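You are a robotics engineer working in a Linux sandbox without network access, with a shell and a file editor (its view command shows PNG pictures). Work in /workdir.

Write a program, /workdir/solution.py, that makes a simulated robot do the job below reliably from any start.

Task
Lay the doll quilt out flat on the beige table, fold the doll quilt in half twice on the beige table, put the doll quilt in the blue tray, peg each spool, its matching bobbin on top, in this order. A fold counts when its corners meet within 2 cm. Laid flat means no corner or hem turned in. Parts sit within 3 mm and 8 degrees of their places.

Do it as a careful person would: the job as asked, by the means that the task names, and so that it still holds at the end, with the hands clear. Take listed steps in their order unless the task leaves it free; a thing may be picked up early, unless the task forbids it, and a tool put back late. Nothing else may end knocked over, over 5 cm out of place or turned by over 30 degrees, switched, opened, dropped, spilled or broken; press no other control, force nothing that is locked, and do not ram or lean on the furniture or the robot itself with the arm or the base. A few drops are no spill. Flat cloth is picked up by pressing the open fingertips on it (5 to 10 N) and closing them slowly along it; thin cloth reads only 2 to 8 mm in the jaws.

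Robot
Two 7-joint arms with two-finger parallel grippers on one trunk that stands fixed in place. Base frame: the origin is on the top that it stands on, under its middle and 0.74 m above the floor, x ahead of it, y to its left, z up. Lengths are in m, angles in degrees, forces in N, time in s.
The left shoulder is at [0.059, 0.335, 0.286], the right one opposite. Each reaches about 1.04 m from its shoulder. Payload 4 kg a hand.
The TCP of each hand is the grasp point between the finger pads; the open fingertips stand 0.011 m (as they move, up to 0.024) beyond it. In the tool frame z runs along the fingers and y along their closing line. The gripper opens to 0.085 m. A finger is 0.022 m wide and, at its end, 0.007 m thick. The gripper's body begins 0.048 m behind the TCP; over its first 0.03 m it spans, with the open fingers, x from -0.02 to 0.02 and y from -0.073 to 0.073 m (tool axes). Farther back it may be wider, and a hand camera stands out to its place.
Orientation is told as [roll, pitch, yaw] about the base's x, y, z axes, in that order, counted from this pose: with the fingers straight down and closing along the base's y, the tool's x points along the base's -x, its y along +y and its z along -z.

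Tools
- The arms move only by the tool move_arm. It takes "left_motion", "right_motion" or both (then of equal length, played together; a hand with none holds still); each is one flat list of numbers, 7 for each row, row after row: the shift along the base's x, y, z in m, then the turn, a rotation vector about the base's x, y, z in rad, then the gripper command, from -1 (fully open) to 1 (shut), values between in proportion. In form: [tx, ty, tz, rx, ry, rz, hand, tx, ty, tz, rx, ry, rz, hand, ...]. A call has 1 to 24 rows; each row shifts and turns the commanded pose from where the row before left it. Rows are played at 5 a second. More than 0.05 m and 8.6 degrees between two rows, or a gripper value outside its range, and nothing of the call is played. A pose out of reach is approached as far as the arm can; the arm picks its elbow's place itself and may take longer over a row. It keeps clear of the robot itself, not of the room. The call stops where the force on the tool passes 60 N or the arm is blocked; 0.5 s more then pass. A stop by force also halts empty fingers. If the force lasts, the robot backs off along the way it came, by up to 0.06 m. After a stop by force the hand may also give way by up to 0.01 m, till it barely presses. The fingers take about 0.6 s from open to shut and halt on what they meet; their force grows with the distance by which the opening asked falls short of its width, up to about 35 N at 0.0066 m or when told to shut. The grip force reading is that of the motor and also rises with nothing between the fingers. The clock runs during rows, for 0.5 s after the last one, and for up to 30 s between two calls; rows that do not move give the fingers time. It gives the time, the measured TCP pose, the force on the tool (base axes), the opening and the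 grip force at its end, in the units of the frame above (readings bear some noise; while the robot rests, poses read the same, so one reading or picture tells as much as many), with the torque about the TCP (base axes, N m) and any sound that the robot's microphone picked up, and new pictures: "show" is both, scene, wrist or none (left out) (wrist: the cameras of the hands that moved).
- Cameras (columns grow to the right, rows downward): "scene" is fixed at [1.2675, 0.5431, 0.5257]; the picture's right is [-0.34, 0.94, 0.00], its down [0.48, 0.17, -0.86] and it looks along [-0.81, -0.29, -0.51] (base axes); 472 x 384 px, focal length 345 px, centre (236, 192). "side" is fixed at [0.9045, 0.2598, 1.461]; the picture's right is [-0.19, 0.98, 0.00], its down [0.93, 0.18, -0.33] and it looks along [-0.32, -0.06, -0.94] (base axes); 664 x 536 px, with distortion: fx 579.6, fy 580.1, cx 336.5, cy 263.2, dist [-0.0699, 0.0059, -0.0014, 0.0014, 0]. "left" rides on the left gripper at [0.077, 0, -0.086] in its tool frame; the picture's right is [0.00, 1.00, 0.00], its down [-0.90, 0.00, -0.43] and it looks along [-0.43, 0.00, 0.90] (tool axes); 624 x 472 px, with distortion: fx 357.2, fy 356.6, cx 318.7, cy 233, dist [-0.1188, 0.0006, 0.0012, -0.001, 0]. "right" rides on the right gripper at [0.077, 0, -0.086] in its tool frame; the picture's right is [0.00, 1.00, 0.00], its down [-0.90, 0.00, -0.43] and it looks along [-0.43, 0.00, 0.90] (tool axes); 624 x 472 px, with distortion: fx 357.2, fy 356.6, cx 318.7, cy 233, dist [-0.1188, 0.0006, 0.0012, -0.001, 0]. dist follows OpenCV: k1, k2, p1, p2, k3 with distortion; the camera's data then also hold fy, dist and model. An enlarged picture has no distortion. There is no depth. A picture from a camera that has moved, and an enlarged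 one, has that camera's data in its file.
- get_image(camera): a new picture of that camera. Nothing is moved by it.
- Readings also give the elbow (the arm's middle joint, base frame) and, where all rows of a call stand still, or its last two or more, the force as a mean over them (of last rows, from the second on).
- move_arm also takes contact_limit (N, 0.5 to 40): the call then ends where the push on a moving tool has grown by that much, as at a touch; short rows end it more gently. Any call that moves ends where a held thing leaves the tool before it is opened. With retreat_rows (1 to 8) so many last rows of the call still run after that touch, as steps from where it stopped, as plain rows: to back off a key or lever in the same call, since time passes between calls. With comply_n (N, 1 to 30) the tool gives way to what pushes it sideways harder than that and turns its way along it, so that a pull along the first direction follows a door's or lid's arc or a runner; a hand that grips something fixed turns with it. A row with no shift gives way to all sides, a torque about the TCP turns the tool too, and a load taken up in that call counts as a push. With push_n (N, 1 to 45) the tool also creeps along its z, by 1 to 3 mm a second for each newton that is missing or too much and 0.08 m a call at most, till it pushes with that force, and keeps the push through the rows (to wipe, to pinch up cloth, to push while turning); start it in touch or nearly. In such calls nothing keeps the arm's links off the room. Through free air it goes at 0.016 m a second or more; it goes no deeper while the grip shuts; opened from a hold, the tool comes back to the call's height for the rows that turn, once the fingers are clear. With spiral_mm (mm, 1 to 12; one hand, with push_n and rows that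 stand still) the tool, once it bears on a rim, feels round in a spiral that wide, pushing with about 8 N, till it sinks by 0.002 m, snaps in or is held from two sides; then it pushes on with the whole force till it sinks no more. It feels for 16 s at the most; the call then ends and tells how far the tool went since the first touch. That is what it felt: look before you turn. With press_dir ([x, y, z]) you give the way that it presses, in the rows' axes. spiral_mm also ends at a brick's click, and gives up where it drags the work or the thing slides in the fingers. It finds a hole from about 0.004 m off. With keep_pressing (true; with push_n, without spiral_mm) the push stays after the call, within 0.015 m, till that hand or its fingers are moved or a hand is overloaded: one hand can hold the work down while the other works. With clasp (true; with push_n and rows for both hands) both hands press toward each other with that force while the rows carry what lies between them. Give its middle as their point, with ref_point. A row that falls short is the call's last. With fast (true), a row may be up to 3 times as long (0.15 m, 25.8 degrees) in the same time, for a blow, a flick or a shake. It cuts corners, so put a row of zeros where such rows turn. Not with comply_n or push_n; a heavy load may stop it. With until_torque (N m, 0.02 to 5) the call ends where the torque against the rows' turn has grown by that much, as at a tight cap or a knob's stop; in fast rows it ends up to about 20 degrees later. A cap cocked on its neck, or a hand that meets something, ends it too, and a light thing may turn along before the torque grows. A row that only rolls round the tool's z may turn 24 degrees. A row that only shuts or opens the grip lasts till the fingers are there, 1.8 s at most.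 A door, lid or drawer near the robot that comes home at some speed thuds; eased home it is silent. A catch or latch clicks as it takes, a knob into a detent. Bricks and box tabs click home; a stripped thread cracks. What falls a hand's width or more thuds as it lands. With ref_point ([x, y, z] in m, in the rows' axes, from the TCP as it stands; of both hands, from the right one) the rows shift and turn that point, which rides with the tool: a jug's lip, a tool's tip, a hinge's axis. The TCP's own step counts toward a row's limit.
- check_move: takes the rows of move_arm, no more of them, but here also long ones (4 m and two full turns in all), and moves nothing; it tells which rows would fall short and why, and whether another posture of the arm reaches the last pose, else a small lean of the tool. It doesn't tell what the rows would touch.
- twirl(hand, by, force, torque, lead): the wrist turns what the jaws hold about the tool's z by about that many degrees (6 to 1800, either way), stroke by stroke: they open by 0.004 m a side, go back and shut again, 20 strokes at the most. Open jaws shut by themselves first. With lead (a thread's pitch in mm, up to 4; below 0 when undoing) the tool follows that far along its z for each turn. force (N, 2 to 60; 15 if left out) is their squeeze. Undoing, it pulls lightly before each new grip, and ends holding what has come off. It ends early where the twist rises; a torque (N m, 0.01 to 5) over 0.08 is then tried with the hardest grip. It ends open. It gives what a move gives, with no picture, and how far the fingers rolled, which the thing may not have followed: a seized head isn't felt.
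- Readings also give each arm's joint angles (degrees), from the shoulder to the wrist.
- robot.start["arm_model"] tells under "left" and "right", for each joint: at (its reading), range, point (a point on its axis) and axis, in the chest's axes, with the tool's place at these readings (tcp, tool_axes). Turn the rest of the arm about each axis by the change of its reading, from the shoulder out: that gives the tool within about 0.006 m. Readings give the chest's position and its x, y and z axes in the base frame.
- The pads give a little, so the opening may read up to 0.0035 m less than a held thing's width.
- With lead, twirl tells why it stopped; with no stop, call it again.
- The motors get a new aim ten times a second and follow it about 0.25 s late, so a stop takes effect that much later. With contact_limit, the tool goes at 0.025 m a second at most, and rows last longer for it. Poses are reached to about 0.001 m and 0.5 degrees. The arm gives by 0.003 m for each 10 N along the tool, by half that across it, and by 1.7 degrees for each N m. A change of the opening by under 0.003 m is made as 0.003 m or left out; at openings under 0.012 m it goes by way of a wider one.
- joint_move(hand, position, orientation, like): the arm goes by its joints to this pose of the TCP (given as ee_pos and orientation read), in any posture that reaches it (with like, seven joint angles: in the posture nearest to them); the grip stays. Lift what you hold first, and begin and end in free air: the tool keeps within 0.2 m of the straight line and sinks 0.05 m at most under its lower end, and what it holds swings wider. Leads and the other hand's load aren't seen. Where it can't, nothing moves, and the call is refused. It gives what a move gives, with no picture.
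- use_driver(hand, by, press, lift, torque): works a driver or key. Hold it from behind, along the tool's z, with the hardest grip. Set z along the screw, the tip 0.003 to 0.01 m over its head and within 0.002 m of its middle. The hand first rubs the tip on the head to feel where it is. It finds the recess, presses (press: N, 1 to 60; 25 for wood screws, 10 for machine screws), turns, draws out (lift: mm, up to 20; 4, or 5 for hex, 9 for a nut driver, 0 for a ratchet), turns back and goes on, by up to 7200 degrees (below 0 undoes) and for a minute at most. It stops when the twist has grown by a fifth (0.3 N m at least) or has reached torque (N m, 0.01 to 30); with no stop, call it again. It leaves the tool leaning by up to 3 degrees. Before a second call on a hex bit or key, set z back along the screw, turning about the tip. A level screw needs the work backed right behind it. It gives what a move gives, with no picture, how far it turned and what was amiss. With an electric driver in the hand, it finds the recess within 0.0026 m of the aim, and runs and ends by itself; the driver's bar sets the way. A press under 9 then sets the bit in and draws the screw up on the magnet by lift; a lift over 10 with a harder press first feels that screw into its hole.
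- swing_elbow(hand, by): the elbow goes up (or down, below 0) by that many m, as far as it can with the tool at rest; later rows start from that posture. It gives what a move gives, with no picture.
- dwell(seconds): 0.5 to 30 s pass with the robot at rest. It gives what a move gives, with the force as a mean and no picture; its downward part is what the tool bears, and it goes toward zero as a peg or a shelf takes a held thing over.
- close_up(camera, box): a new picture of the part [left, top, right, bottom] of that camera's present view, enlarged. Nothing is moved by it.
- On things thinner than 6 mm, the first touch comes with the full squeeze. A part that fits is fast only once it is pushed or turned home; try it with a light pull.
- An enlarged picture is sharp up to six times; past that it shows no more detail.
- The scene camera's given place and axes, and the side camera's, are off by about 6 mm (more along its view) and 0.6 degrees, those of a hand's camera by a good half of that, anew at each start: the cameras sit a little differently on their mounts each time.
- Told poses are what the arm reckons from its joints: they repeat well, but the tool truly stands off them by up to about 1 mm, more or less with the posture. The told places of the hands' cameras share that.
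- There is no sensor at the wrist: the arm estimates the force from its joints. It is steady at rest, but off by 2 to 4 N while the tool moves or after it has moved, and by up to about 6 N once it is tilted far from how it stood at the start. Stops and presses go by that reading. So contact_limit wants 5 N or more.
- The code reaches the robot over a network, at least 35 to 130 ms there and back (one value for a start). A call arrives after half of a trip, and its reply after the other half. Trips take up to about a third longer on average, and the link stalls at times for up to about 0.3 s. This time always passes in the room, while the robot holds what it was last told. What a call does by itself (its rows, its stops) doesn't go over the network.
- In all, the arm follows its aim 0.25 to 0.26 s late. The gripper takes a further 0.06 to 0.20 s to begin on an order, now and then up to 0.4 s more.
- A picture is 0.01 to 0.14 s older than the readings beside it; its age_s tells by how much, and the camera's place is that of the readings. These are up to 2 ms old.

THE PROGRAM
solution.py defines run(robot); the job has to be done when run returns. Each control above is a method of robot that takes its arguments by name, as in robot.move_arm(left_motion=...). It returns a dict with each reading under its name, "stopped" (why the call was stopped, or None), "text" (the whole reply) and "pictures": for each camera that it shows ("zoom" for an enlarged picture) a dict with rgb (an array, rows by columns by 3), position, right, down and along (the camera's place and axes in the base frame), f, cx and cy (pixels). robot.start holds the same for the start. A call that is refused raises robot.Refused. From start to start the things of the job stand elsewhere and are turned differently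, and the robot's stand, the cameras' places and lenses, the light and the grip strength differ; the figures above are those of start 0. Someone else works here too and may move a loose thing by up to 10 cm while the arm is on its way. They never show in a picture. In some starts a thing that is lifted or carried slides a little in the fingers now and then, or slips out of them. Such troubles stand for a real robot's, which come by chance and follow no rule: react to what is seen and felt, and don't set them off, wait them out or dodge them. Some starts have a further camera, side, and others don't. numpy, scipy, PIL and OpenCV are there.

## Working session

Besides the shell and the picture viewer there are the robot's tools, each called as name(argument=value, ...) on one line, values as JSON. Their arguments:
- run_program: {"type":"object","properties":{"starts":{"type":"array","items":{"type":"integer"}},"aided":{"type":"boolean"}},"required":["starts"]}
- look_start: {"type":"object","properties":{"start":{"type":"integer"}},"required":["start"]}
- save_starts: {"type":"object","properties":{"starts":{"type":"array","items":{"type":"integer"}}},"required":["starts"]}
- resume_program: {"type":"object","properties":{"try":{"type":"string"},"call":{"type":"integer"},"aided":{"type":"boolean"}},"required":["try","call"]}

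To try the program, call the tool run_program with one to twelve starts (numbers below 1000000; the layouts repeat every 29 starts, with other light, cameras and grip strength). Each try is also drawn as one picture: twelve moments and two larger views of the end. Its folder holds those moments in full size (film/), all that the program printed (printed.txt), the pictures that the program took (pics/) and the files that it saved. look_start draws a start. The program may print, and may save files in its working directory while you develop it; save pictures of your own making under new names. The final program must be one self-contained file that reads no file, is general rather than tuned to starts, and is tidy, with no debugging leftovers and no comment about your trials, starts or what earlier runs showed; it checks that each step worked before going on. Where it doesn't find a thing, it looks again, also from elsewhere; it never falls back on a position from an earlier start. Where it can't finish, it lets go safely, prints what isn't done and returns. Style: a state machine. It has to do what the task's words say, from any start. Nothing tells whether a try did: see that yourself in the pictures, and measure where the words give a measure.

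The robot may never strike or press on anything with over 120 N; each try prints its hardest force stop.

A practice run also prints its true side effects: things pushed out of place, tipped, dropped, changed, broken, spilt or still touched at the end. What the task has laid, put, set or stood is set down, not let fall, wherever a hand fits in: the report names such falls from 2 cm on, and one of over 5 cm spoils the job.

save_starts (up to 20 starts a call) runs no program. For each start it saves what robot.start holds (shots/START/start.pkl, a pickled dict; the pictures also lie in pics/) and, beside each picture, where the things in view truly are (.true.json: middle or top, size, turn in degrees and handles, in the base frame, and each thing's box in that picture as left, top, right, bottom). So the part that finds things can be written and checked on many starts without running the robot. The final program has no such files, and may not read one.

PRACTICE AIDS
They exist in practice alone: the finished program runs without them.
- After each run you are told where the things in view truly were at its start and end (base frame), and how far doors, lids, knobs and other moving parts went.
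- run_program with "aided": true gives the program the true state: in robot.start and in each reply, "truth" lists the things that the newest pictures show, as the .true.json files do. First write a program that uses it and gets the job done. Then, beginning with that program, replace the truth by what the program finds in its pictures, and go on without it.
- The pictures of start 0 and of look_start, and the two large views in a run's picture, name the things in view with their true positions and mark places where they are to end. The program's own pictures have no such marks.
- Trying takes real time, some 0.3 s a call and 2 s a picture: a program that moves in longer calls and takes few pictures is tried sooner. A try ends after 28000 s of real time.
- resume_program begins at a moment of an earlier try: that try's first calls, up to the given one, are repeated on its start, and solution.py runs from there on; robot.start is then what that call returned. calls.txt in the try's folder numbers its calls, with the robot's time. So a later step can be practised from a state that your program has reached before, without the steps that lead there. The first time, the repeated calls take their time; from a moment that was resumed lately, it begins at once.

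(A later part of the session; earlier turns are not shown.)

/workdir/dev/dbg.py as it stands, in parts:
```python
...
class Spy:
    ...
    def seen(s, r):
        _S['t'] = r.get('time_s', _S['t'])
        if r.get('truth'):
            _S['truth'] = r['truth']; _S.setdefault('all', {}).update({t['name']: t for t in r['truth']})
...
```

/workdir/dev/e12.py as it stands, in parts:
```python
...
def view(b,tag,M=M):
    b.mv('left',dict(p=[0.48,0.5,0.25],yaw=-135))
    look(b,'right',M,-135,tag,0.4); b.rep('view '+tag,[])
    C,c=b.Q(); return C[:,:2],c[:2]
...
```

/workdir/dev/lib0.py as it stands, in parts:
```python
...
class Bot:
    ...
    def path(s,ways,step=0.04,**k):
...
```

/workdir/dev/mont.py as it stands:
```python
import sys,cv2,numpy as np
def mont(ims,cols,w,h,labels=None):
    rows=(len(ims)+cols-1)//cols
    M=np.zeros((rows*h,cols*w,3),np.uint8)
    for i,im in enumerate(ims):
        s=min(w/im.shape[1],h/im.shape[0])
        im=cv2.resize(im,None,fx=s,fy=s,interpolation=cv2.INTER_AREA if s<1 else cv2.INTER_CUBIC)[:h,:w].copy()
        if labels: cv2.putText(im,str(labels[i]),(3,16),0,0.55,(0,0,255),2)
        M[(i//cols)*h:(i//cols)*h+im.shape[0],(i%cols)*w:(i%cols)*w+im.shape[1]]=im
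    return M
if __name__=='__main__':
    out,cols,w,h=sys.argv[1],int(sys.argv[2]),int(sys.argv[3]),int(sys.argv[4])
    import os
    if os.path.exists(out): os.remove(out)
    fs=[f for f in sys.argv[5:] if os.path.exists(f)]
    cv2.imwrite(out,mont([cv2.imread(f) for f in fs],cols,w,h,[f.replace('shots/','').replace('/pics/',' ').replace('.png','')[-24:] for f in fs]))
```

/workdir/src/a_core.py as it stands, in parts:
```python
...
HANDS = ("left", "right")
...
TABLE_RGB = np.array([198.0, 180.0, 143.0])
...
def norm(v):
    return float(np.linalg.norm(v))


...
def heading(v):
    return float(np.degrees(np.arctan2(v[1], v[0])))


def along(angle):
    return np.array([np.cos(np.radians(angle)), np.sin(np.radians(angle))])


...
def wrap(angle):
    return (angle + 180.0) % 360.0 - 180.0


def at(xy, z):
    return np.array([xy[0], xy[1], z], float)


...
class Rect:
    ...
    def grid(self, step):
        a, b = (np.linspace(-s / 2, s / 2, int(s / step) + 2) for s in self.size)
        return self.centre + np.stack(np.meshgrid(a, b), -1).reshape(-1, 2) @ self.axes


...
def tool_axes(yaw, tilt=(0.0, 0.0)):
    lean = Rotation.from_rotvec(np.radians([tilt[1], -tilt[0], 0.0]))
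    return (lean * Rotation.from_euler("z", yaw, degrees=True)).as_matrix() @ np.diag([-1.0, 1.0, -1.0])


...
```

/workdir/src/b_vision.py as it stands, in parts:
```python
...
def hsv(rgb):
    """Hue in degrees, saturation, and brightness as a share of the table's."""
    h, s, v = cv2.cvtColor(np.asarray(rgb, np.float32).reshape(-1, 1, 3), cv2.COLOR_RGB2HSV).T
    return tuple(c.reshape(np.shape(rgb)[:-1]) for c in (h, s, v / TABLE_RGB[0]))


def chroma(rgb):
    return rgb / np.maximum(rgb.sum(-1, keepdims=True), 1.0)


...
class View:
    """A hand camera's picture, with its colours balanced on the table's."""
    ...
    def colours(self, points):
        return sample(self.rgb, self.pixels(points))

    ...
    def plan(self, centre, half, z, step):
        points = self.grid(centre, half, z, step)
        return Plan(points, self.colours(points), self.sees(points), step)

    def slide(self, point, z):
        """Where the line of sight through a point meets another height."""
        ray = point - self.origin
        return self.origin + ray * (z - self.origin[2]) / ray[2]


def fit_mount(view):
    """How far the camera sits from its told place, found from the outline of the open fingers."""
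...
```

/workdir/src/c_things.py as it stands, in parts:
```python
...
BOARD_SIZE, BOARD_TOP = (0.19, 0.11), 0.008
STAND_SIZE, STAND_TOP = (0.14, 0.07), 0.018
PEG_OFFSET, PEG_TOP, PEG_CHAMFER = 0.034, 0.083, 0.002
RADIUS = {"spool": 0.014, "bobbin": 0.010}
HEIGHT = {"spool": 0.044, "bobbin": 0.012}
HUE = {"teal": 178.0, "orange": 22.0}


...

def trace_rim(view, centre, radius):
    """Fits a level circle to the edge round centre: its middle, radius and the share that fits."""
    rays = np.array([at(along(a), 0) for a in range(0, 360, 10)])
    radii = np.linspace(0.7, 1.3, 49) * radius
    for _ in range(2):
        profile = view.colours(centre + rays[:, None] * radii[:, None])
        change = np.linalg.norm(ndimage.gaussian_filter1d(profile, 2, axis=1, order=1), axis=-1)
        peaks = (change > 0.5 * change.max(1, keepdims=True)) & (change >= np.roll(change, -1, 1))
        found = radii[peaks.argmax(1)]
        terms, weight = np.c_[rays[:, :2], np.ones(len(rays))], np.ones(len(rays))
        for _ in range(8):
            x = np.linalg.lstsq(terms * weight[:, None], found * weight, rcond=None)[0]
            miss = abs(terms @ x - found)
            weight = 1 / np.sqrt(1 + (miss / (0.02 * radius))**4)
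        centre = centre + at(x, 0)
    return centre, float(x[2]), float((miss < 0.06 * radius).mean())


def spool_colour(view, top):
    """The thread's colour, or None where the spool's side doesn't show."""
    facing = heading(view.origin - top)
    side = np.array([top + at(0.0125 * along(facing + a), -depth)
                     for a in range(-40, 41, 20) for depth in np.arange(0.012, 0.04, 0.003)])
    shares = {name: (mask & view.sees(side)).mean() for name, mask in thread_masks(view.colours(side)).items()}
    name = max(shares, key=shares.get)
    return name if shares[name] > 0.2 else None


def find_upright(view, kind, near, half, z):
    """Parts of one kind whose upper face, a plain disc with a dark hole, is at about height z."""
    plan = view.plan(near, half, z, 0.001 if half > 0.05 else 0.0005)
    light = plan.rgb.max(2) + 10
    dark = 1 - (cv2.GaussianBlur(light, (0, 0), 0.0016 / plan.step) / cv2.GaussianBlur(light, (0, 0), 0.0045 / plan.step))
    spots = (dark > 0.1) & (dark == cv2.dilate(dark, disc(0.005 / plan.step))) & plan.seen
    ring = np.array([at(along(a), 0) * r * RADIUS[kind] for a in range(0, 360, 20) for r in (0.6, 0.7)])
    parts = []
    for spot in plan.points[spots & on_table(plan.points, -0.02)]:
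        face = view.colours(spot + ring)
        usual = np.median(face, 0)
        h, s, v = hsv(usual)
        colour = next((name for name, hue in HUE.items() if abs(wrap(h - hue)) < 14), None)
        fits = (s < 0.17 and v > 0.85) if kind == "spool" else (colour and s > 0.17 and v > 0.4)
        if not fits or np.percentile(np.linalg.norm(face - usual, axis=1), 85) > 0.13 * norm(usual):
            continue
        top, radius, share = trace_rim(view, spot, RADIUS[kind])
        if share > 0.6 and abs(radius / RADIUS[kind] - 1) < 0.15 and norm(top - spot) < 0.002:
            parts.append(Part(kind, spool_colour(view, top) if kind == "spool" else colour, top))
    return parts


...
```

```bash
cd /workdir; for s in 0 13; do echo == $s; grep -v '   pic' runs/021_start$s/log.txt | cut -c1-190; done
```

```text
== 0
   4.2 mount left [-0.0011 -0.0016 -0.0089]
   7.2 mount left [-0.0012 -0.0013 -0.0093]
   7.2 {('orange', 'spool'): Part(kind='spool', colour='orange', top=array([0.77305203, 0.28594431, 0.048     ]), lies_along=None), ('orange', 'bobbin'): Part(kind='bobbin', colour='orange',
  10.9 mount left [-0.0005 -0.0014 -0.0092]
  12.8 mount left [-0.0009 -0.0022 -0.0089]
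  12.8 locate ('orange', 'spool') [0.7736 0.2846 0.0514] 0.0002 [None, None] ([0.774, 0.284], [0.008, 0.052], 0)
  12.8 pose [-3.10000e+01  1.76363e+02  5.00000e+00  1.00000e-02]
  15.7 pregrasp [array([ 0.0002, -0.0001,  0.    ])]
  20.8 closed 0.0279 [-0.0005  0.001   0.    ] [ 0.002   0.001  -0.0109]
  23.9 pose [-3.10000e+01  1.64838e+02  5.00000e+00  8.20000e-02]
  32.7 mount left [-0.0014 -0.0009 -0.0096]
  34.5 locate ('orange', 'spool') [0.4959 0.2121 0.0422] 0.0001 [None, None] ([0.495, 0.211], [0.0, 0.044], 0)
  34.5 pose [-3.60000e+01  1.64868e+02  0.00000e+00  7.10000e-02]
  36.7 pregrasp [array([-0.0008, -0.0005,  0.    ])]
  41.5 closed 0.0279 [ 0.0002 -0.0002 -0.0003] [-0.0002 -0.0001 -0.0095]
  45.5 pose [-3.60000e+01  1.64838e+02  0.00000e+00  7.20000e-02]
  57.8 locate ('orange', 'bobbin') [0.7852 0.2165 0.0164] 0.0002 [None, None] ([0.785, 0.217], [0.008, 0.02], 0)
  57.8 pose [ 10.041 161.102  10.      0.   ]
  60.2 pregrasp [array([-0.0007,  0.0008,  0.    ])]
  64.1 closed 0.0199 [ 0.0008 -0.0005  0.0022] [-0.0018 -0.0003  0.0173]
  68.0 spool rim [0.6788 0.3398 0.062 ] 0.01100867813809419 0.6111111111111112
  71.6 spool rim [0.6804 0.3392 0.062 ] 0.011530246566751974 0.5
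  74.4 spool rim [0.6815 0.3395 0.062 ] 0.011346324103420916 0.5
  75.7 MISHAP the peg doesn't show
  81.2 {('orange', 'spool'): Part(kind='spool', colour='orange', top=array([0.49562242, 0.21385352, 0.048     ]), lies_along=None), ('teal', 'bobbin'): Part(kind='bobbin', colour='teal', top
  85.3 locate ('teal', 'spool') [0.6271 0.1678 0.0445] 0.0001 [None, None] ([0.627, 0.167], [0.0, 0.044], 0)
  85.3 pose [-3.60000e+01  1.64036e+02  0.00000e+00  3.00000e-02]
  87.7 pregrasp [array([ 0.0007, -0.0001,  0.    ])]
  92.9 closed 0.0275 [ 0.      0.0001 -0.0002] [-0.      0.0001 -0.0112]
  96.5 pose [-3.6000e+01  1.5263e+02  0.0000e+00  3.1000e-02]
 108.7 locate ('teal', 'spool') [0.4245 0.1415 0.0426] 0.0004 [None, None] ([0.424, 0.141], [0.0, 0.044], 0)
 108.7 pose [-3.60000e+01  1.52646e+02  0.00000e+00  3.10000e-02]
 111.0 pregrasp [array([-0.0004, -0.0005,  0.    ])]
 116.3 closed 0.0269 [-0.0003  0.0002  0.0012] [ 0.0003 -0.     -0.0084]
 121.4 pose [-3.6000e+01  1.5263e+02  0.0000e+00  3.2000e-02]
 135.8 locate ('teal', 'bobbin') [0.8851 0.3388 0.0122] 0.0 [None, None] ([0.885, 0.338], [0.0, 0.012], 0)
 135.8 pose [-1.08730e+01  1.80612e+02  2.50000e+01  9.00000e-03]
 138.4 pregrasp [array([ 0.    , -0.0011,  0.    ])]
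 142.1 closed 0.0199 [-0.0002 -0.0001 -0.0004] [-0.0013 -0.0001  0.0167]
 145.6 spool rim [0.7014 0.4047 0.062 ] 0.011270852654321064 0.5277777777777778
 148.4 spool rim [0.7051 0.4019 0.062 ] 0.010806943235056717 0.8333333333333334
 151.2 spool rim [0.7051 0.4018 0.062 ] 0.010837067366921657 0.7222222222222222
 152.6 MISHAP the peg doesn't show
 158.8 {('orange', 'spool'): Part(kind='spool', colour='orange', top=array([0.49473117, 0.21411583, 0.048     ]), lies_along=None), ('teal', 'bobbin'): Part(kind='bobbin', colour='teal', top
 161.4 DONE []
== 13
   4.2 mount left [-0.0005  0.0003 -0.0055]
   7.2 mount left [-0.0008 -0.     -0.0055]
   7.2 {('orange', 'spool'): Part(kind='spool', colour='orange', top=array([0.77818879, 0.28691723, 0.048     ]), lies_along=None), ('teal', 'spool'): Part(kind='spool', colour='teal', top=a
  10.6 mount left [-0.0004  0.0009 -0.0057]
  12.4 mount left [-0.0008 -0.0002 -0.0055]
  12.4 locate ('orange', 'spool') [0.779  0.286  0.0501] 0.0 [None, None] ([0.779, 0.284], [0.008, 0.052], 0)
  12.4 pose [-2.44070e+01  1.76494e+02  1.00000e+01  8.00000e-03]
  14.9 pregrasp [array([-0.0005, -0.0005,  0.    ])]
  19.5 closed 0.0275 [ 0.0003  0.0005 -0.0009] [ 0.0027  0.0005 -0.0117]
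  22.8 pose [-2.60000e+01  1.64838e+02  1.00000e+01  9.60000e-02]
  30.8 mount left [-0.0002  0.0003 -0.0062]
  32.5 locate ('orange', 'spool') [0.4955 0.2133 0.0448] 0.0001 [None, None] ([0.495, 0.212], [0.0, 0.044], 0)
  32.5 pose [-3.60000e+01  1.65001e+02  0.00000e+00  8.50000e-02]
  34.7 pregrasp [array([ 0.0007, -0.001 ,  0.    ])]
  39.5 closed 0.0275 [-0.0002 -0.0001 -0.0012] [ 0.0002 -0.0001 -0.0122]
  42.3 pose [-3.60000e+01  1.64838e+02  0.00000e+00  8.60000e-02]
  52.9 locate ('orange', 'bobbin') [0.787  0.218  0.0199] 0.0 [None, None] ([0.787, 0.217], [0.008, 0.02], 0)
  52.9 pose [-1.49940e+01  1.71244e+02  1.00000e+01  3.00000e-03]
  55.0 pregrasp [array([ 0.0004, -0.0007,  0.    ])]
  59.0 closed 0.0204 [-0.0012  0.0008 -0.0013] [0.001  0.0006 0.0143]
  62.0 spool rim [0.6425 0.3133 0.062 ] 0.01101240125669438 0.6944444444444444
  64.6 spool rim [0.6486 0.3223 0.062 ] 0.011235632295160577 0.6111111111111112
  67.2 spool rim [0.6483 0.3217 0.062 ] 0.011655766149148704 0.4166666666666667
  68.5 MISHAP the peg doesn't show
  73.9 {('orange', 'spool'): Part(kind='spool', colour='orange', top=array([0.49366715, 0.21385048, 0.048     ]), lies_along=None), ('teal', 'spool'): Part(kind='spool', colour='teal', top=a
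  78.1 locate ('orange', 'bobbin') [0.4062 0.3848 0.0115] 0.0002 [None, None] ([0.406, 0.383], [0.0, 0.012], 0)
  78.1 pose [-3.6000e+01  1.8899e+02  0.0000e+00  1.1700e-01]
  80.0 pregrasp [array([-0.0001, -0.0007,  0.    ])]
  83.7 closed 0.0204 [ 0.     -0.     -0.0001] [-0.     0.     0.014]
  86.8 spool rim [0.6468 0.3218 0.062 ] 0.011283839333123845 0.5555555555555556
  89.5 spool rim [0.6491 0.3207 0.062 ] 0.011194299774259052 0.5555555555555556
  92.1 spool rim [0.6482 0.3215 0.062 ] 0.01138660743560322 0.5277777777777778
  93.4 MISHAP the peg doesn't show
 100.2 {('orange', 'spool'): Part(kind='spool', colour='orange', top=array([0.49353097, 0.21407411, 0.048     ]), lies_along=None), ('teal', 'spool'): Part(kind='spool', colour='teal', top=a
 105.1 locate ('teal', 'spool') [0.7695 0.4456 0.0438] 0.0 [None, None] ([0.77, 0.444], [0.0, 0.044], 0)
 105.1 pose [-3.10000e+01  1.89252e+02  5.00000e+00  3.60000e-02]
 108.2 pregrasp [array([ 0.0006, -0.0004,  0.    ])]
 112.9 closed 0.0281 [0.0006 0.0012 0.0003] [ 0.0006  0.0011 -0.0105]
 115.9 pose [-3.1000e+01  1.5263e+02  5.0000e+00  3.0000e-02]
 125.8 locate ('teal', 'spool') [0.4247 0.1438 0.0434] 0.0004 [None, None] ([0.424, 0.142], [0.0, 0.044], 0)
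 125.8 pose [-3.60000e+01  1.52949e+02  0.00000e+00  2.80000e-02]
 127.9 pregrasp [array([ 0.0001, -0.0011,  0.    ])]
 132.7 closed 0.0281 [-0.0009  0.0003 -0.0003] [ 0.0009 -0.0001 -0.0107]
 137.5 pose [-3.6000e+01  1.5263e+02  0.0000e+00  3.0000e-02]
 149.5 locate ('teal', 'bobbin') [0.7693 0.171  0.0204] 0.0003 [None, None] ([0.769, 0.169], [0.008, 0.02], 0)
 149.5 pose [-1.58940e+01  1.67367e+02  1.00000e+01  4.00000e-03]
 151.5 pregrasp [array([ 0.0002, -0.0012,  0.    ])]
 155.2 closed 0.0201 [ 0.0001 -0.0003 -0.0001] [-0.0005 -0.0003  0.0152]
 158.3 spool rim [0.6862 0.3782 0.062 ] 0.010825477638269024 0.75
 161.1 spool rim [0.6885 0.3768 0.062 ] 0.011229567028337894 0.75
 163.9 spool rim [0.6884 0.3766 0.062 ] 0.010725224116311272 0.7222222222222222
 165.1 MISHAP the peg doesn't show
 170.4 {('orange', 'spool'): Part(kind='spool', colour='orange', top=array([0.49272072, 0.21413649, 0.048     ]), lies_along=None), ('orange', 'bobbin'): Part(kind='bobbin', colour='orange',
 174.2 locate ('teal', 'bobbin') [0.6393 0.3538 0.0302] 0.0 [None, None] ([0.639, 0.353], [0.021, 0.033], 0)
 174.2 pose [-1.13650e+01  1.52355e+02  0.00000e+00  2.00000e-03]
 176.7 pregrasp [array([-0.0007, -0.0001,  0.    ])]
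 180.6 closed 0.0204 [ 0.0004 -0.0003  0.0011] [-0.0005 -0.0001  0.0147]
 183.8 spool rim [0.688  0.3745 0.062 ] 0.011145462910469802 0.6944444444444444
 186.6 spool rim [0.6876 0.3762 0.062 ] 0.011062868008411508 0.6666666666666666
 189.4 spool rim [0.6884 0.3759 0.062 ] 0.010934317351778501 0.75
 190.6 MISHAP the peg doesn't show
 196.1 {('orange', 'spool'): Part(kind='spool', colour='orange', top=array([0.49295549, 0.21420163, 0.048     ]), lies_along=None), ('orange', 'bobbin'): Part(kind='bobbin', colour='orange',
 198.7 DONE []
```

```bash
cd /workdir; grep -n -B1 -A3 'closed' runs/021_start0/log.txt | grep pic | head; grep -h 'hold\|over\|pegged\|STOP' runs/021_start*/log.txt | cut -c1-200; ls runs/021_start2/*.png | wc -l;  python3 dev/mont.py view/a.png 2 624 472 runs/021_start0/v00{5,6}_left.png runs/021_start0/v01{3,4}_left.png
```

```text
15-  23.9    pic v006_left
25-  45.5    pic v010_left
27-  56.6    pic v011_left
34-  68.0    pic v014_left
36-  70.1    pic v015_left
54-  96.5    pic v025_left
56- 107.5    pic v026_left
63- 121.4    pic v029_left
65- 133.8    pic v030_left
72- 145.6    pic v033_left
 117.7 hold [ 0.0003 -0.0002  0.0002] -0.0011 0.83
 119.4 over [0.     0.001  0.0005] [-0.02  0.05 -0.53] (array([ 0.5, -0.5]), ([0.087, 0.132], 1))
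 123.3 pegged spool True 0.0036 [1.5, -0.3, 0.9]
  53.1    STOP stopped in row 10 (left hand): the held thing left the tool; the commanded pose is now the measured one
46
```

View /workdir/view/a.png

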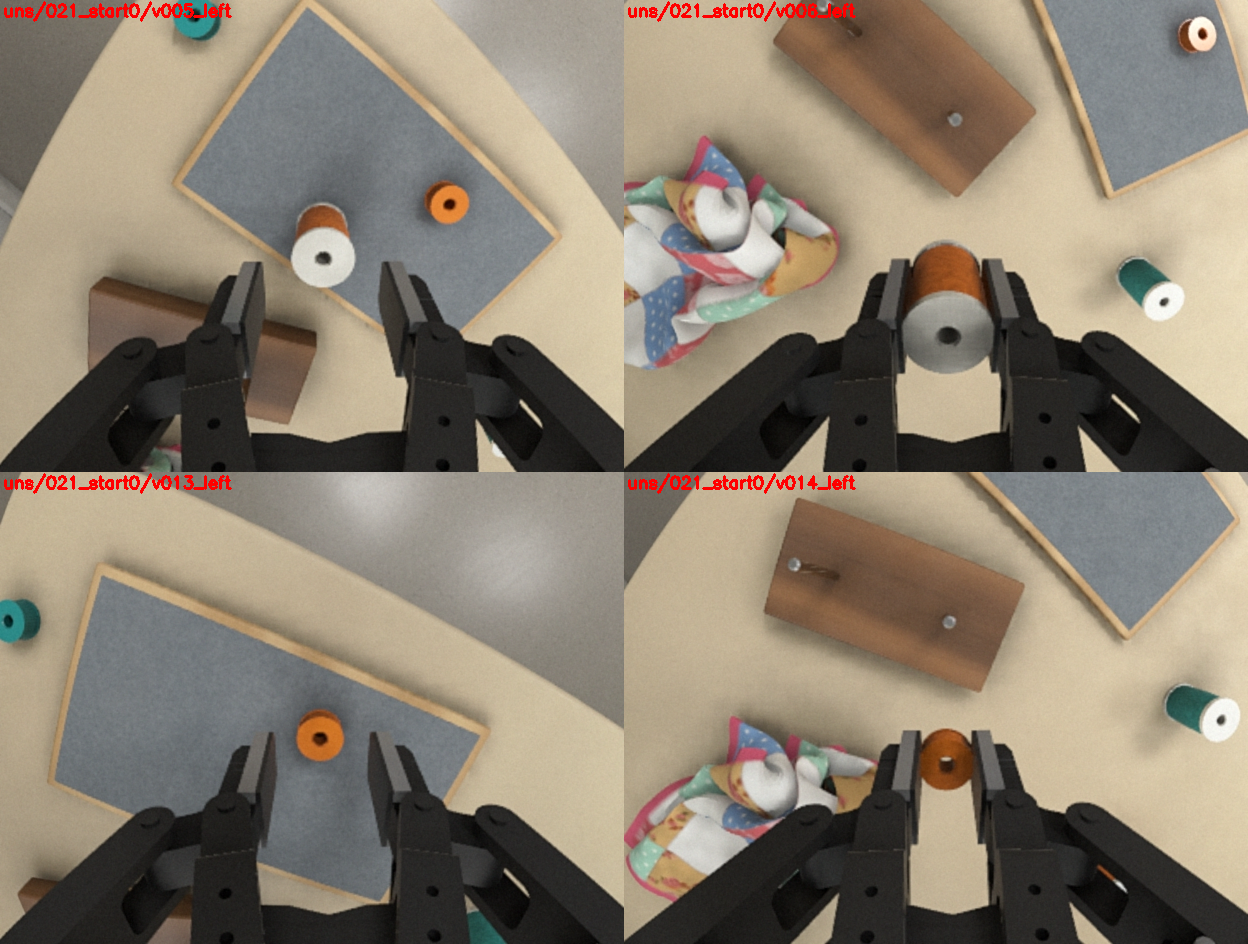

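```bash
cd /workdir; python3 - <<'E'
s=open('src/c_things.py').read()
a=s.index('def trace_rim'); b=s.index('def spool_colour')
s=s[:a]+'''def fit_face(view, guess, radii, spread, rise=0.0):
    """Fits level, concentric circles to the edges in the picture.

    Their middle is sought within spread of the guess, and within rise of its height. Gives the
    middle and the share of the outer circle along which there is an edge.
    """
    rays = np.array([at(along(a), 0) for a in range(0, 360, 10)])
    width = max(0.0004, norm(guess - view.origin) / view.focal[0])
    inner, outer = (np.concatenate([rays * (r + side * width) for r in radii]) for side in (-1, 1))

    def edges(middles):
        a, b = (view.colours(middles[..., None, :] + ring) for ring in (inner, outer))
        return np.linalg.norm(a - b, axis=-1) / (a.max(-1) + b.max(-1) + 30)

    for step, half, up in ((0.0006, spread, rise), (0.00015, 0.00075, min(rise, 0.0015))):
        heights = guess[2] + np.linspace(-up, up, 2 * int(up / step / 3) + 1)
        middles = np.concatenate([View.grid(view.slide(guess, z), half, z, step).reshape(-1, 3) for z in heights])
        guess = middles[np.sqrt(edges(middles)).mean(-1).argmax()]
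    return guess, float((edges(guess)[:len(rays)] > 0.07).mean())


'''+s[b:]
s=s.replace('''        top, radius, share = trace_rim(view, spot, RADIUS[kind])
        if share > 0.6 and abs(radius / RADIUS[kind] - 1) < 0.15 and norm(top - spot) < 0.002:
''','''        top, share = fit_face(view, spot, (RADIUS[kind], HOLE_RADIUS), 0.0012, 0.012)
        top = view.slide(top, z)
        if share > 0.7:
''')
s=s.replace("STAND_SIZE, STAND_TOP = (0.14, 0.07), 0.018","STAND_SIZE, STAND_TOP = (0.14, 0.07), 0.021").replace('HEIGHT = {"spool": 0.044, "bobbin": 0.012}\n','HEIGHT = {"spool": 0.044, "bobbin": 0.012}\nHOLE_RADIUS = 0.0034\n')
open('src/c_things.py','w').write(s)
E
cat > dev/ld.py <<'E'
import pickle,glob,sys,time
def log(*a): pass
def keep(*a): pass
for f in sorted(glob.glob('/workdir/src/*.py')): exec(compile(open(f).read(),f,'exec'))
def load(f):
    f=f.replace('.png','.pkl'); p,tcp,tool,gap,mount,cast,T=pickle.load(open(f,'rb')); p['rgb']=cv2.imread(f.replace('.pkl','.png'))[...,::-1]
    return View(p,tcp,tool,gap,mount,cast),{t['name']:t for t in T or []}
sys.path.insert(0,'/workdir/dev')
from mont import mont
E
cat > dev/t_hold.py <<'E'
exec(open('dev/ld.py').read())
for f in sorted(glob.glob('runs/021_*/v*.pkl'))[:130]:
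    v,T=load(f)
    for n,t in T.items():
        kind='spool' if 'spool' in n else 'bobbin' if 'bobbin' in n else None
        if kind and norm(t['centre']-v.tcp)<0.035 and v.gap<0.03:
            top=at(t['centre'],t['centre'][2]+HEIGHT[kind]/2); t0=time.time()
            g,share=fit_face(v,top+[0.002,0.001,0],(RADIUS[kind],HOLE_RADIUS),0.005,0.009)
            print(f[5:22],kind,t['tilt'],((g-top)@tool_axes(heading(v.tool[:,1])-90)*1000).round(1),round(share,2),round(time.time()-t0,2))
E
python3 dev/t_hold.py;  python3 dev/t_parts.py | grep '^    [ac]' | cut -c1-120
```

```text
021_start0/v006_l spool 0 [ 0.9  0.2 -1.8] 0.89 0.1
021_start0/v010_l spool 0 [ 0.7 -0.2 -1.3] 0.83 0.08
021_start0/v014_l bobbin 0 [ 1.   0.4 -1.3] 0.78 0.08
021_start0/v015_l bobbin 0 [ 0.6  0.3 -1.3] 0.83 0.09
021_start0/v016_l bobbin 0 [ 0.6  0.1 -2.1] 0.81 0.09
021_start0/v017_l bobbin 0 [ 1.4  0.7 -2.1] 0.81 0.09
021_start0/v018_l bobbin 0 [ 1.4 -0.2 -1.8] 0.86 0.09
021_start0/v019_l bobbin 0 [ 0.3  0.1 -2.3] 0.83 0.09
021_start0/v025_l spool 0 [-0.1  0.1 -1. ] 0.83 0.09
021_start0/v029_l spool 0 [ 0.4 -0.4  0.3] 0.72 0.09
021_start0/v033_l bobbin 0 [-0.2 -0.1 -1.5] 0.97 0.09
021_start0/v034_l bobbin 0 [ 0.8 -0.3 -3.3] 0.97 0.09
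021_start0/v035_l bobbin 0 [-0.1 -0.3 -1.5] 0.97 0.1
021_start0/v036_l bobbin 0 [-0.1  0.5 -1.5] 0.97 0.09
021_start0/v037_l bobbin 0 [ 0.1 -0.4 -2.6] 1.0 0.1
021_start0/v038_l bobbin 1 [ 0.4 -0.5 -3.6] 0.97 0.09
021_start10/v006_ spool 0 [-0.3 -0.2 -0.5] 0.89 0.09
021_start10/v010_ spool 0 [-0.  -0.2  0. ] 0.92 0.08
021_start10/v014_ bobbin 1 [ 0.8 -0.  -2.1] 0.83 0.09
021_start10/v015_ bobbin 0 [ 0.6 -0.2 -1.3] 0.83 0.1
021_start10/v016_ bobbin 0 [ 1.3  0.2 -2.1] 0.83 0.1
021_start10/v017_ bobbin 0 [ 0.8  0.1 -2.1] 0.83 0.1
021_start10/v018_ bobbin 0 [ 0.3  0.4 -1.8] 0.83 0.1
021_start10/v019_ bobbin 0 [ 0.8 -0.2 -0.8] 0.86 0.1
021_start10/v025_ bobbin 0 [ 1.  -0.2 -1.8] 0.72 0.08
021_start10/v026_ bobbin 0 [ 0.8  0.1 -1.3] 0.78 0.09
021_start10/v027_ bobbin 0 [ 1.6 -0.2 -1.8] 0.72 0.09
021_start10/v028_ bobbin 0 [ 0.7 -0.7 -1.5] 0.78 0.09
021_start10/v029_ bobbin 0 [ 2.  -0.4 -2.3] 0.72 0.09
021_start10/v030_ bobbin 0 [ 0.6 -0.4 -1.3] 0.78 0.09
021_start10/v036_ spool 0 [ 0.2 -0.2  0. ] 0.86 0.09
021_start10/v040_ spool 0 [ 0.2  0.1 -0.5] 0.75 0.09
021_start10/v044_ bobbin 1 [ 0.9 -0.2 -0.8] 0.86 0.09
021_start10/v045_ bobbin 1 [ 0.6 -0.2  0. ] 0.83 0.08
021_start10/v046_ bobbin 0 [ 0.  -0.2  0. ] 0.81 0.1
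021_start10/v047_ bobbin 1 [ 0.3 -0.4 -0.8] 0.83 0.09
021_start10/v048_ bobbin 0 [ 0.1  0.1 -0.5] 0.83 0.09
021_start10/v049_ bobbin 0 [ 0.5  0.1 -0.5] 0.78 0.09
021_start13/v006_ spool 1 [ 1.5 -0.  -2.3] 0.97 0.09
021_start13/v010_ spool 1 [ 1.  -0.3 -0.5] 0.78 0.09
021_start13/v014_ bobbin 0 [ 0.8 -0.2 -1.8] 0.92 0.1
021_start13/v015_ bobbin 0 [ 0.4 -0.  -1.3] 0.89 0.09
021_start13/v016_ bobbin 0 [ 1.9 -0.7 -2.3] 0.86 0.09
021_start13/v017_ bobbin 0 [ 1.  -0.4 -1.5] 0.89 0.09
021_start13/v018_ bobbin 0 [ 0.4 -0.5 -1.8] 0.86 0.09
021_start13/v019_ bobbin 0 [ 1.  -0.4 -1.5] 0.89 0.09
021_start13/v025_ bobbin 0 [ 0.6 -0.3 -1.3] 0.81 0.09
021_start13/v026_ bobbin 0 [ 1.5 -1.  -0.8] 0.83 0.09
021_start13/v027_ bobbin 0 [ 1.2 -0.  -0.8] 0.83 0.09
021_start13/v028_ bobbin 0 [ 0.4 -0.2 -0.8] 0.86 0.1
021_start13/v029_ bobbin 0 [ 1.2 -0.2 -1.3] 0.83 0.1
021_start13/v030_ bobbin 0 [ 1.1 -1.  -0.5] 0.81 0.09
021_start13/v036_ spool 0 [0.4 0.5 0.5] 0.75 0.09
    a ts:N 2.6 | os:o 2.7 | FALSE Part(kind='spool', colour=None, top=array([0.49568191, 0.45282673, 0.048     ]), lies_
    c os:o 2.1 | stand 2.0 0 | tips [[-33.7, 1.0], [34.7, 0.8]]
    a ts:t 1.3 | os:o 0.8 | ob:o 1.5 | tb:t 1.0 | stand 1.5 -1 | board (array([0.775, 0.251]), 41.0)
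    c tb:t 0.5 | stand 0.5 0 | tips [[-34.6, 0.3], [33.9, -0.2]]
    a os:o 3.6 | ts:t 3.7 | tb:t 3.9 | ob:o 3.3 | stand 3.3 0 | board (array([0.781, 0.255]), 44.0)
    c os:o 2.4 | ts:t 2.0 | ob:o 2.5 | stand 1.8 0 | tips [[-33.9, 0.6], [34.5, 0.7]]
    a os:o 2.1 | tb:t 1.8 | ob:o 2.1 | ts:t@108 1.6 | stand 2.3 -1 | board (array([0.783, 0.247]), 40.0)
    c os:o 1.3 | ob:o 0.5 | ts:t@108 1.2 | stand 1.8 0 | tips [[-34.4, 1.3], [34.5, 0.9]]
    a os:o 0.6 | ts:t 1.2 | ob:o 1.2 | tb:t 1.1 | stand 1.4 0 | board (array([0.783, 0.242]), 39.0)
    c os:o 1.0 | tb:t 0.5 | stand 0.1 0 | tips [[-34.0, -0.2], [34.2, -0.2]]
    a ts:t 1.4 | os:o 1.4 | tb:t 0.8 | ob:o 2.0 | stand 2.2 0 | board (array([0.785, 0.256]), 45.0)
    c FALSE Part(kind='bobbin', colour='orange', top=array([0.77714648, 0.28700067, 0.018     ]), lies_along=180.0) | st
    a ts:t 3.4 | os:o 3.6 | ob:o 3.9 | tb:t@209 5.5 | stand 4.4 0 | board (array([0.791, 0.276]), 41.0)
    c os:o 1.9 | ob:o 2.4 | stand 2.1 0 | tips [[-33.9, 1.3], [34.9, 1.6]]
    a ts:N 0.9 | os:o 1.0 | tb:t 1.1 | ob:o 0.9 | stand 0.3 -1 | board (array([0.776, 0.259]), 42.0)
    c os:o 0.8 | stand 0.3 0 | tips [[-33.8, 1.3], [34.8, 0.5]]
    a ts:N 0.9 | os:o 2.2 | ob:o 2.3 | tb:t 0.9 | stand 1.0 0 | board (array([0.783, 0.247]), 43.0)
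    c ts:t 2.0 | os:o 3.3 | ob:o 3.4 | stand 2.3 0 | tips [[-32.4, 1.5], [36.1, 2.0]]
    a ts:t 2.1 | os:o 2.2 | ob:o 2.4 | tb:t 2.2 | stand 1.7 0 | board (array([0.784, 0.258]), 46.0)
    c os:o 1.9 | tb:t 1.6 | stand 0.7 0 | tips [[-33.4, -0.6], [35.2, -0.2]]
```

```bash
cd /workdir; grep -v 'mount' runs/021_start21/log.txt | cut -c1-150 | head -60; cat runs/021_start21/printed.txt | head
```

```text
   4.2    pic v001_left
   7.2    pic v002_left
   7.2 {('teal', 'spool'): Part(kind='spool', colour='teal', top=array([0.77889064, 0.13816414, 0.048     ]), lies_along=None), ('orange', 'spool'): P
  10.5    pic v003_left
  12.9    pic v004_left
  12.9 locate ('orange', 'spool') [0.779  0.2893 0.052 ] 0.0001 [None, None] ([0.779, 0.289], [0.008, 0.052], 0)
  12.9 pose [-2.60000e+01  1.76756e+02  1.00000e+01  1.00000e-02]
  16.3    pic v005_left
  16.3 pregrasp [array([ 0.0001, -0.0002,  0.    ])]
  21.1 closed 0.0275 [-0.0003 -0.0001 -0.0012] [ 0.0033 -0.0002 -0.0119]
  24.9    pic v006_left
  26.8    pic v007_left
  28.9    pic v008_left
  28.9 pose [-2.60000e+01  1.64838e+02  1.00000e+01  1.18000e-01]
  37.9    pic v009_left
  39.7    pic v010_left
  39.7 locate ('orange', 'spool') [0.4951 0.2123 0.0438] 0.0 [None, None] ([0.495, 0.212], [0.0, 0.044], 0)
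  39.7 pose [-3.6000e+01  1.6487e+02  0.0000e+00  1.0700e-01]
  41.9    pic v011_left
  41.9 pregrasp [array([ 0.0003, -0.0001,  0.    ])]
  46.5 closed 0.0272 [ 0.0005 -0.     -0.0013] [-0.0004  0.     -0.0121]
  50.6    pic v012_left
  50.6 pose [-3.60000e+01  1.64838e+02  0.00000e+00  1.06000e-01]
  53.1    STOP stopped in row 10 (left hand): the held thing left the tool; the commanded pose is now the measured one
  53.1 MISHAP stopped in row 10 (left hand): the held thing left the tool; the commanded pose is now the measured one
  57.2    pic v013_left
  59.6    pic v014_left
  59.6 {('teal', 'spool'): Part(kind='spool', colour='teal', top=array([0.77900054, 0.13865828, 0.048     ]), lies_along=None), ('teal', 'bobbin'): Pa
  62.2    pic v015_left
  63.3    pic v016_left
  63.3 locate ('orange', 'bobbin') [0.7876 0.221  0.0176] 0.0003 [None, None] ([0.787, 0.221], [0.008, 0.02], 0)
  63.3 pose [-6.35000e-01  1.51479e+02  1.00000e+01  2.00000e-03]
  65.5    pic v017_left
  65.5 pregrasp [array([-0.0008,  0.0005,  0.    ])]
  69.2 closed 0.0196 [-0.      0.0002  0.0006] [-0.0004  0.0001  0.016 ]
  72.2    pic v018_left
  72.2 spool rim [0.7092 0.3959 0.062 ] 0.012007069388472043 0.5
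  73.5    pic v019_left
  75.0    pic v020_left
  75.0 spool rim [0.7101 0.3975 0.062 ] 0.011145983406476117 0.5555555555555556
  76.3    pic v021_left
  77.8    pic v022_left
  77.8 spool rim [0.7103 0.3957 0.062 ] 0.011889839233070063 0.4722222222222222
  79.1    pic v023_left
  79.1 MISHAP the peg doesn't show
  82.0    pic v024_left
  84.1    pic v025_left
  84.1 {('teal', 'spool'): Part(kind='spool', colour='teal', top=array([0.77881731, 0.13810788, 0.048     ]), lies_along=None), ('teal', 'bobbin'): Pa
  86.7    pic v026_left
  87.8    pic v027_left
  87.8 locate ('orange', 'bobbin') [0.6598 0.369  0.0104] 0.0002 [None, None] ([0.66, 0.369], [0.0, 0.012], 0)
  87.8 pose [-2.74700e+01  1.93717e+02  0.00000e+00  5.00000e-03]
  90.2    pic v028_left
  90.2 pregrasp [array([-0.0006, -0.0001,  0.    ])]
  93.9 closed 0.02 [ 0.0001  0.0005 -0.001 ] [-0.0002  0.0005  0.0142]
  96.4    pic v029_left
  96.4 spool rim [0.7084 0.394  0.062 ] 0.011171580136582395 0.5277777777777778
  97.7    pic v030_left
  99.3    pic v031_left
  99.3 spool rim [0.7099 0.3966 0.062 ] 0.012071982933104127 0.4444444444444444
```

View /workdir/runs/021_start21/film.png

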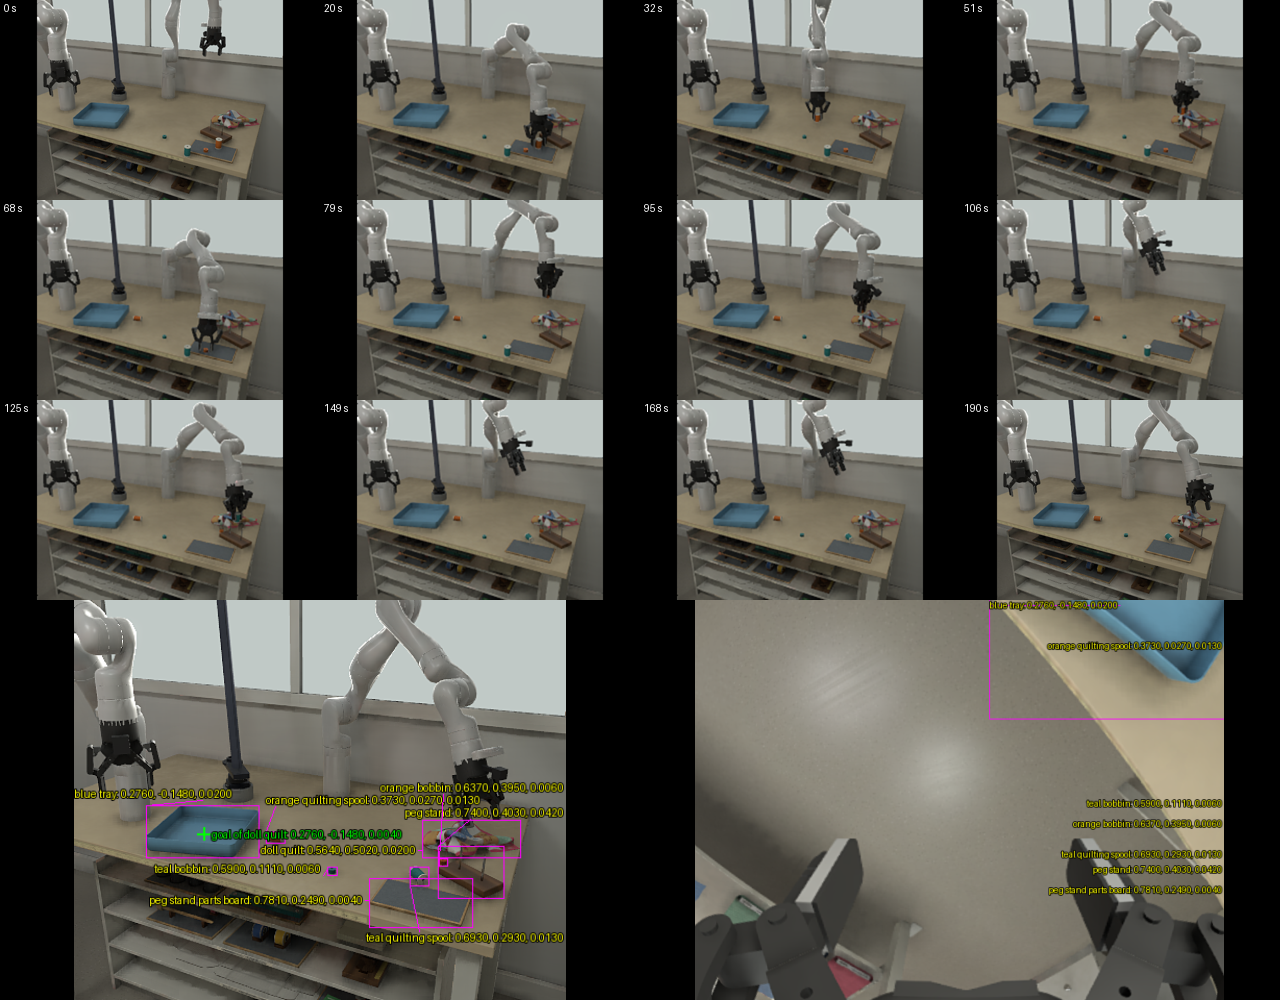

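```bash
cd /workdir; cat > dev/t_cl.py <<'E'
exec(open('dev/ld.py').read())
def old(f):
    p,T,l=pickle.load(open(f,'rb')); h=min(HANDS,key=lambda h:norm(np.array(l[h+'_ee_pos'])-p['position']))
    R=Rotation.from_euler('xyz',l[h+'_orientation'],degrees=True).as_matrix()@tool_axes(0)
    v=View(p,np.array(l[h+'_ee_pos']),R,l[h+'_finger_gap'],np.zeros(3),None)
    if v.gap>0.084: v.mount=fit_mount(v)
    return v,{t['name']:t for t in T or []}
if __name__=='__main__':
    ims=[]
    for f in ['runs/013_start5/v_2.pkl','runs/012_start5/v_2.pkl','runs/020_start23/v_a.pkl','runs/006_start3/v_2.pkl']:
        v,T=old(f); c=np.array(T['doll quilt']['centre'][:2]); P=v.plan(c,0.24,0.003,0.001)
        h,s,val=hsv(cv2.GaussianBlur(P.rgb,(0,0),1))
        ims.append(P.rgb[::-1,:,::-1].clip(0,255).astype(np.uint8)*P.seen[::-1,:,None])
        ims.append(cv2.applyColorMap((np.clip((wrap(h)+25)/35,0,1)*255*(s>0.3)).astype(np.uint8),cv2.COLORMAP_JET)[::-1])
        d=np.linalg.norm(chroma(cv2.GaussianBlur(P.rgb,(0,0),1))-chroma(TABLE_RGB),axis=-1)
        ims.append(cv2.applyColorMap((np.clip(d/0.1,0,1)*255).astype(np.uint8),cv2.COLORMAP_JET)[::-1])
    cv2.imwrite('view/a.png',mont([ims[i] for i in (0,3,6,9,1,4,7,10,2,5,8,11)],4,420,420))
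E
python3 dev/t_cl.py
```

```text
(no output)
```

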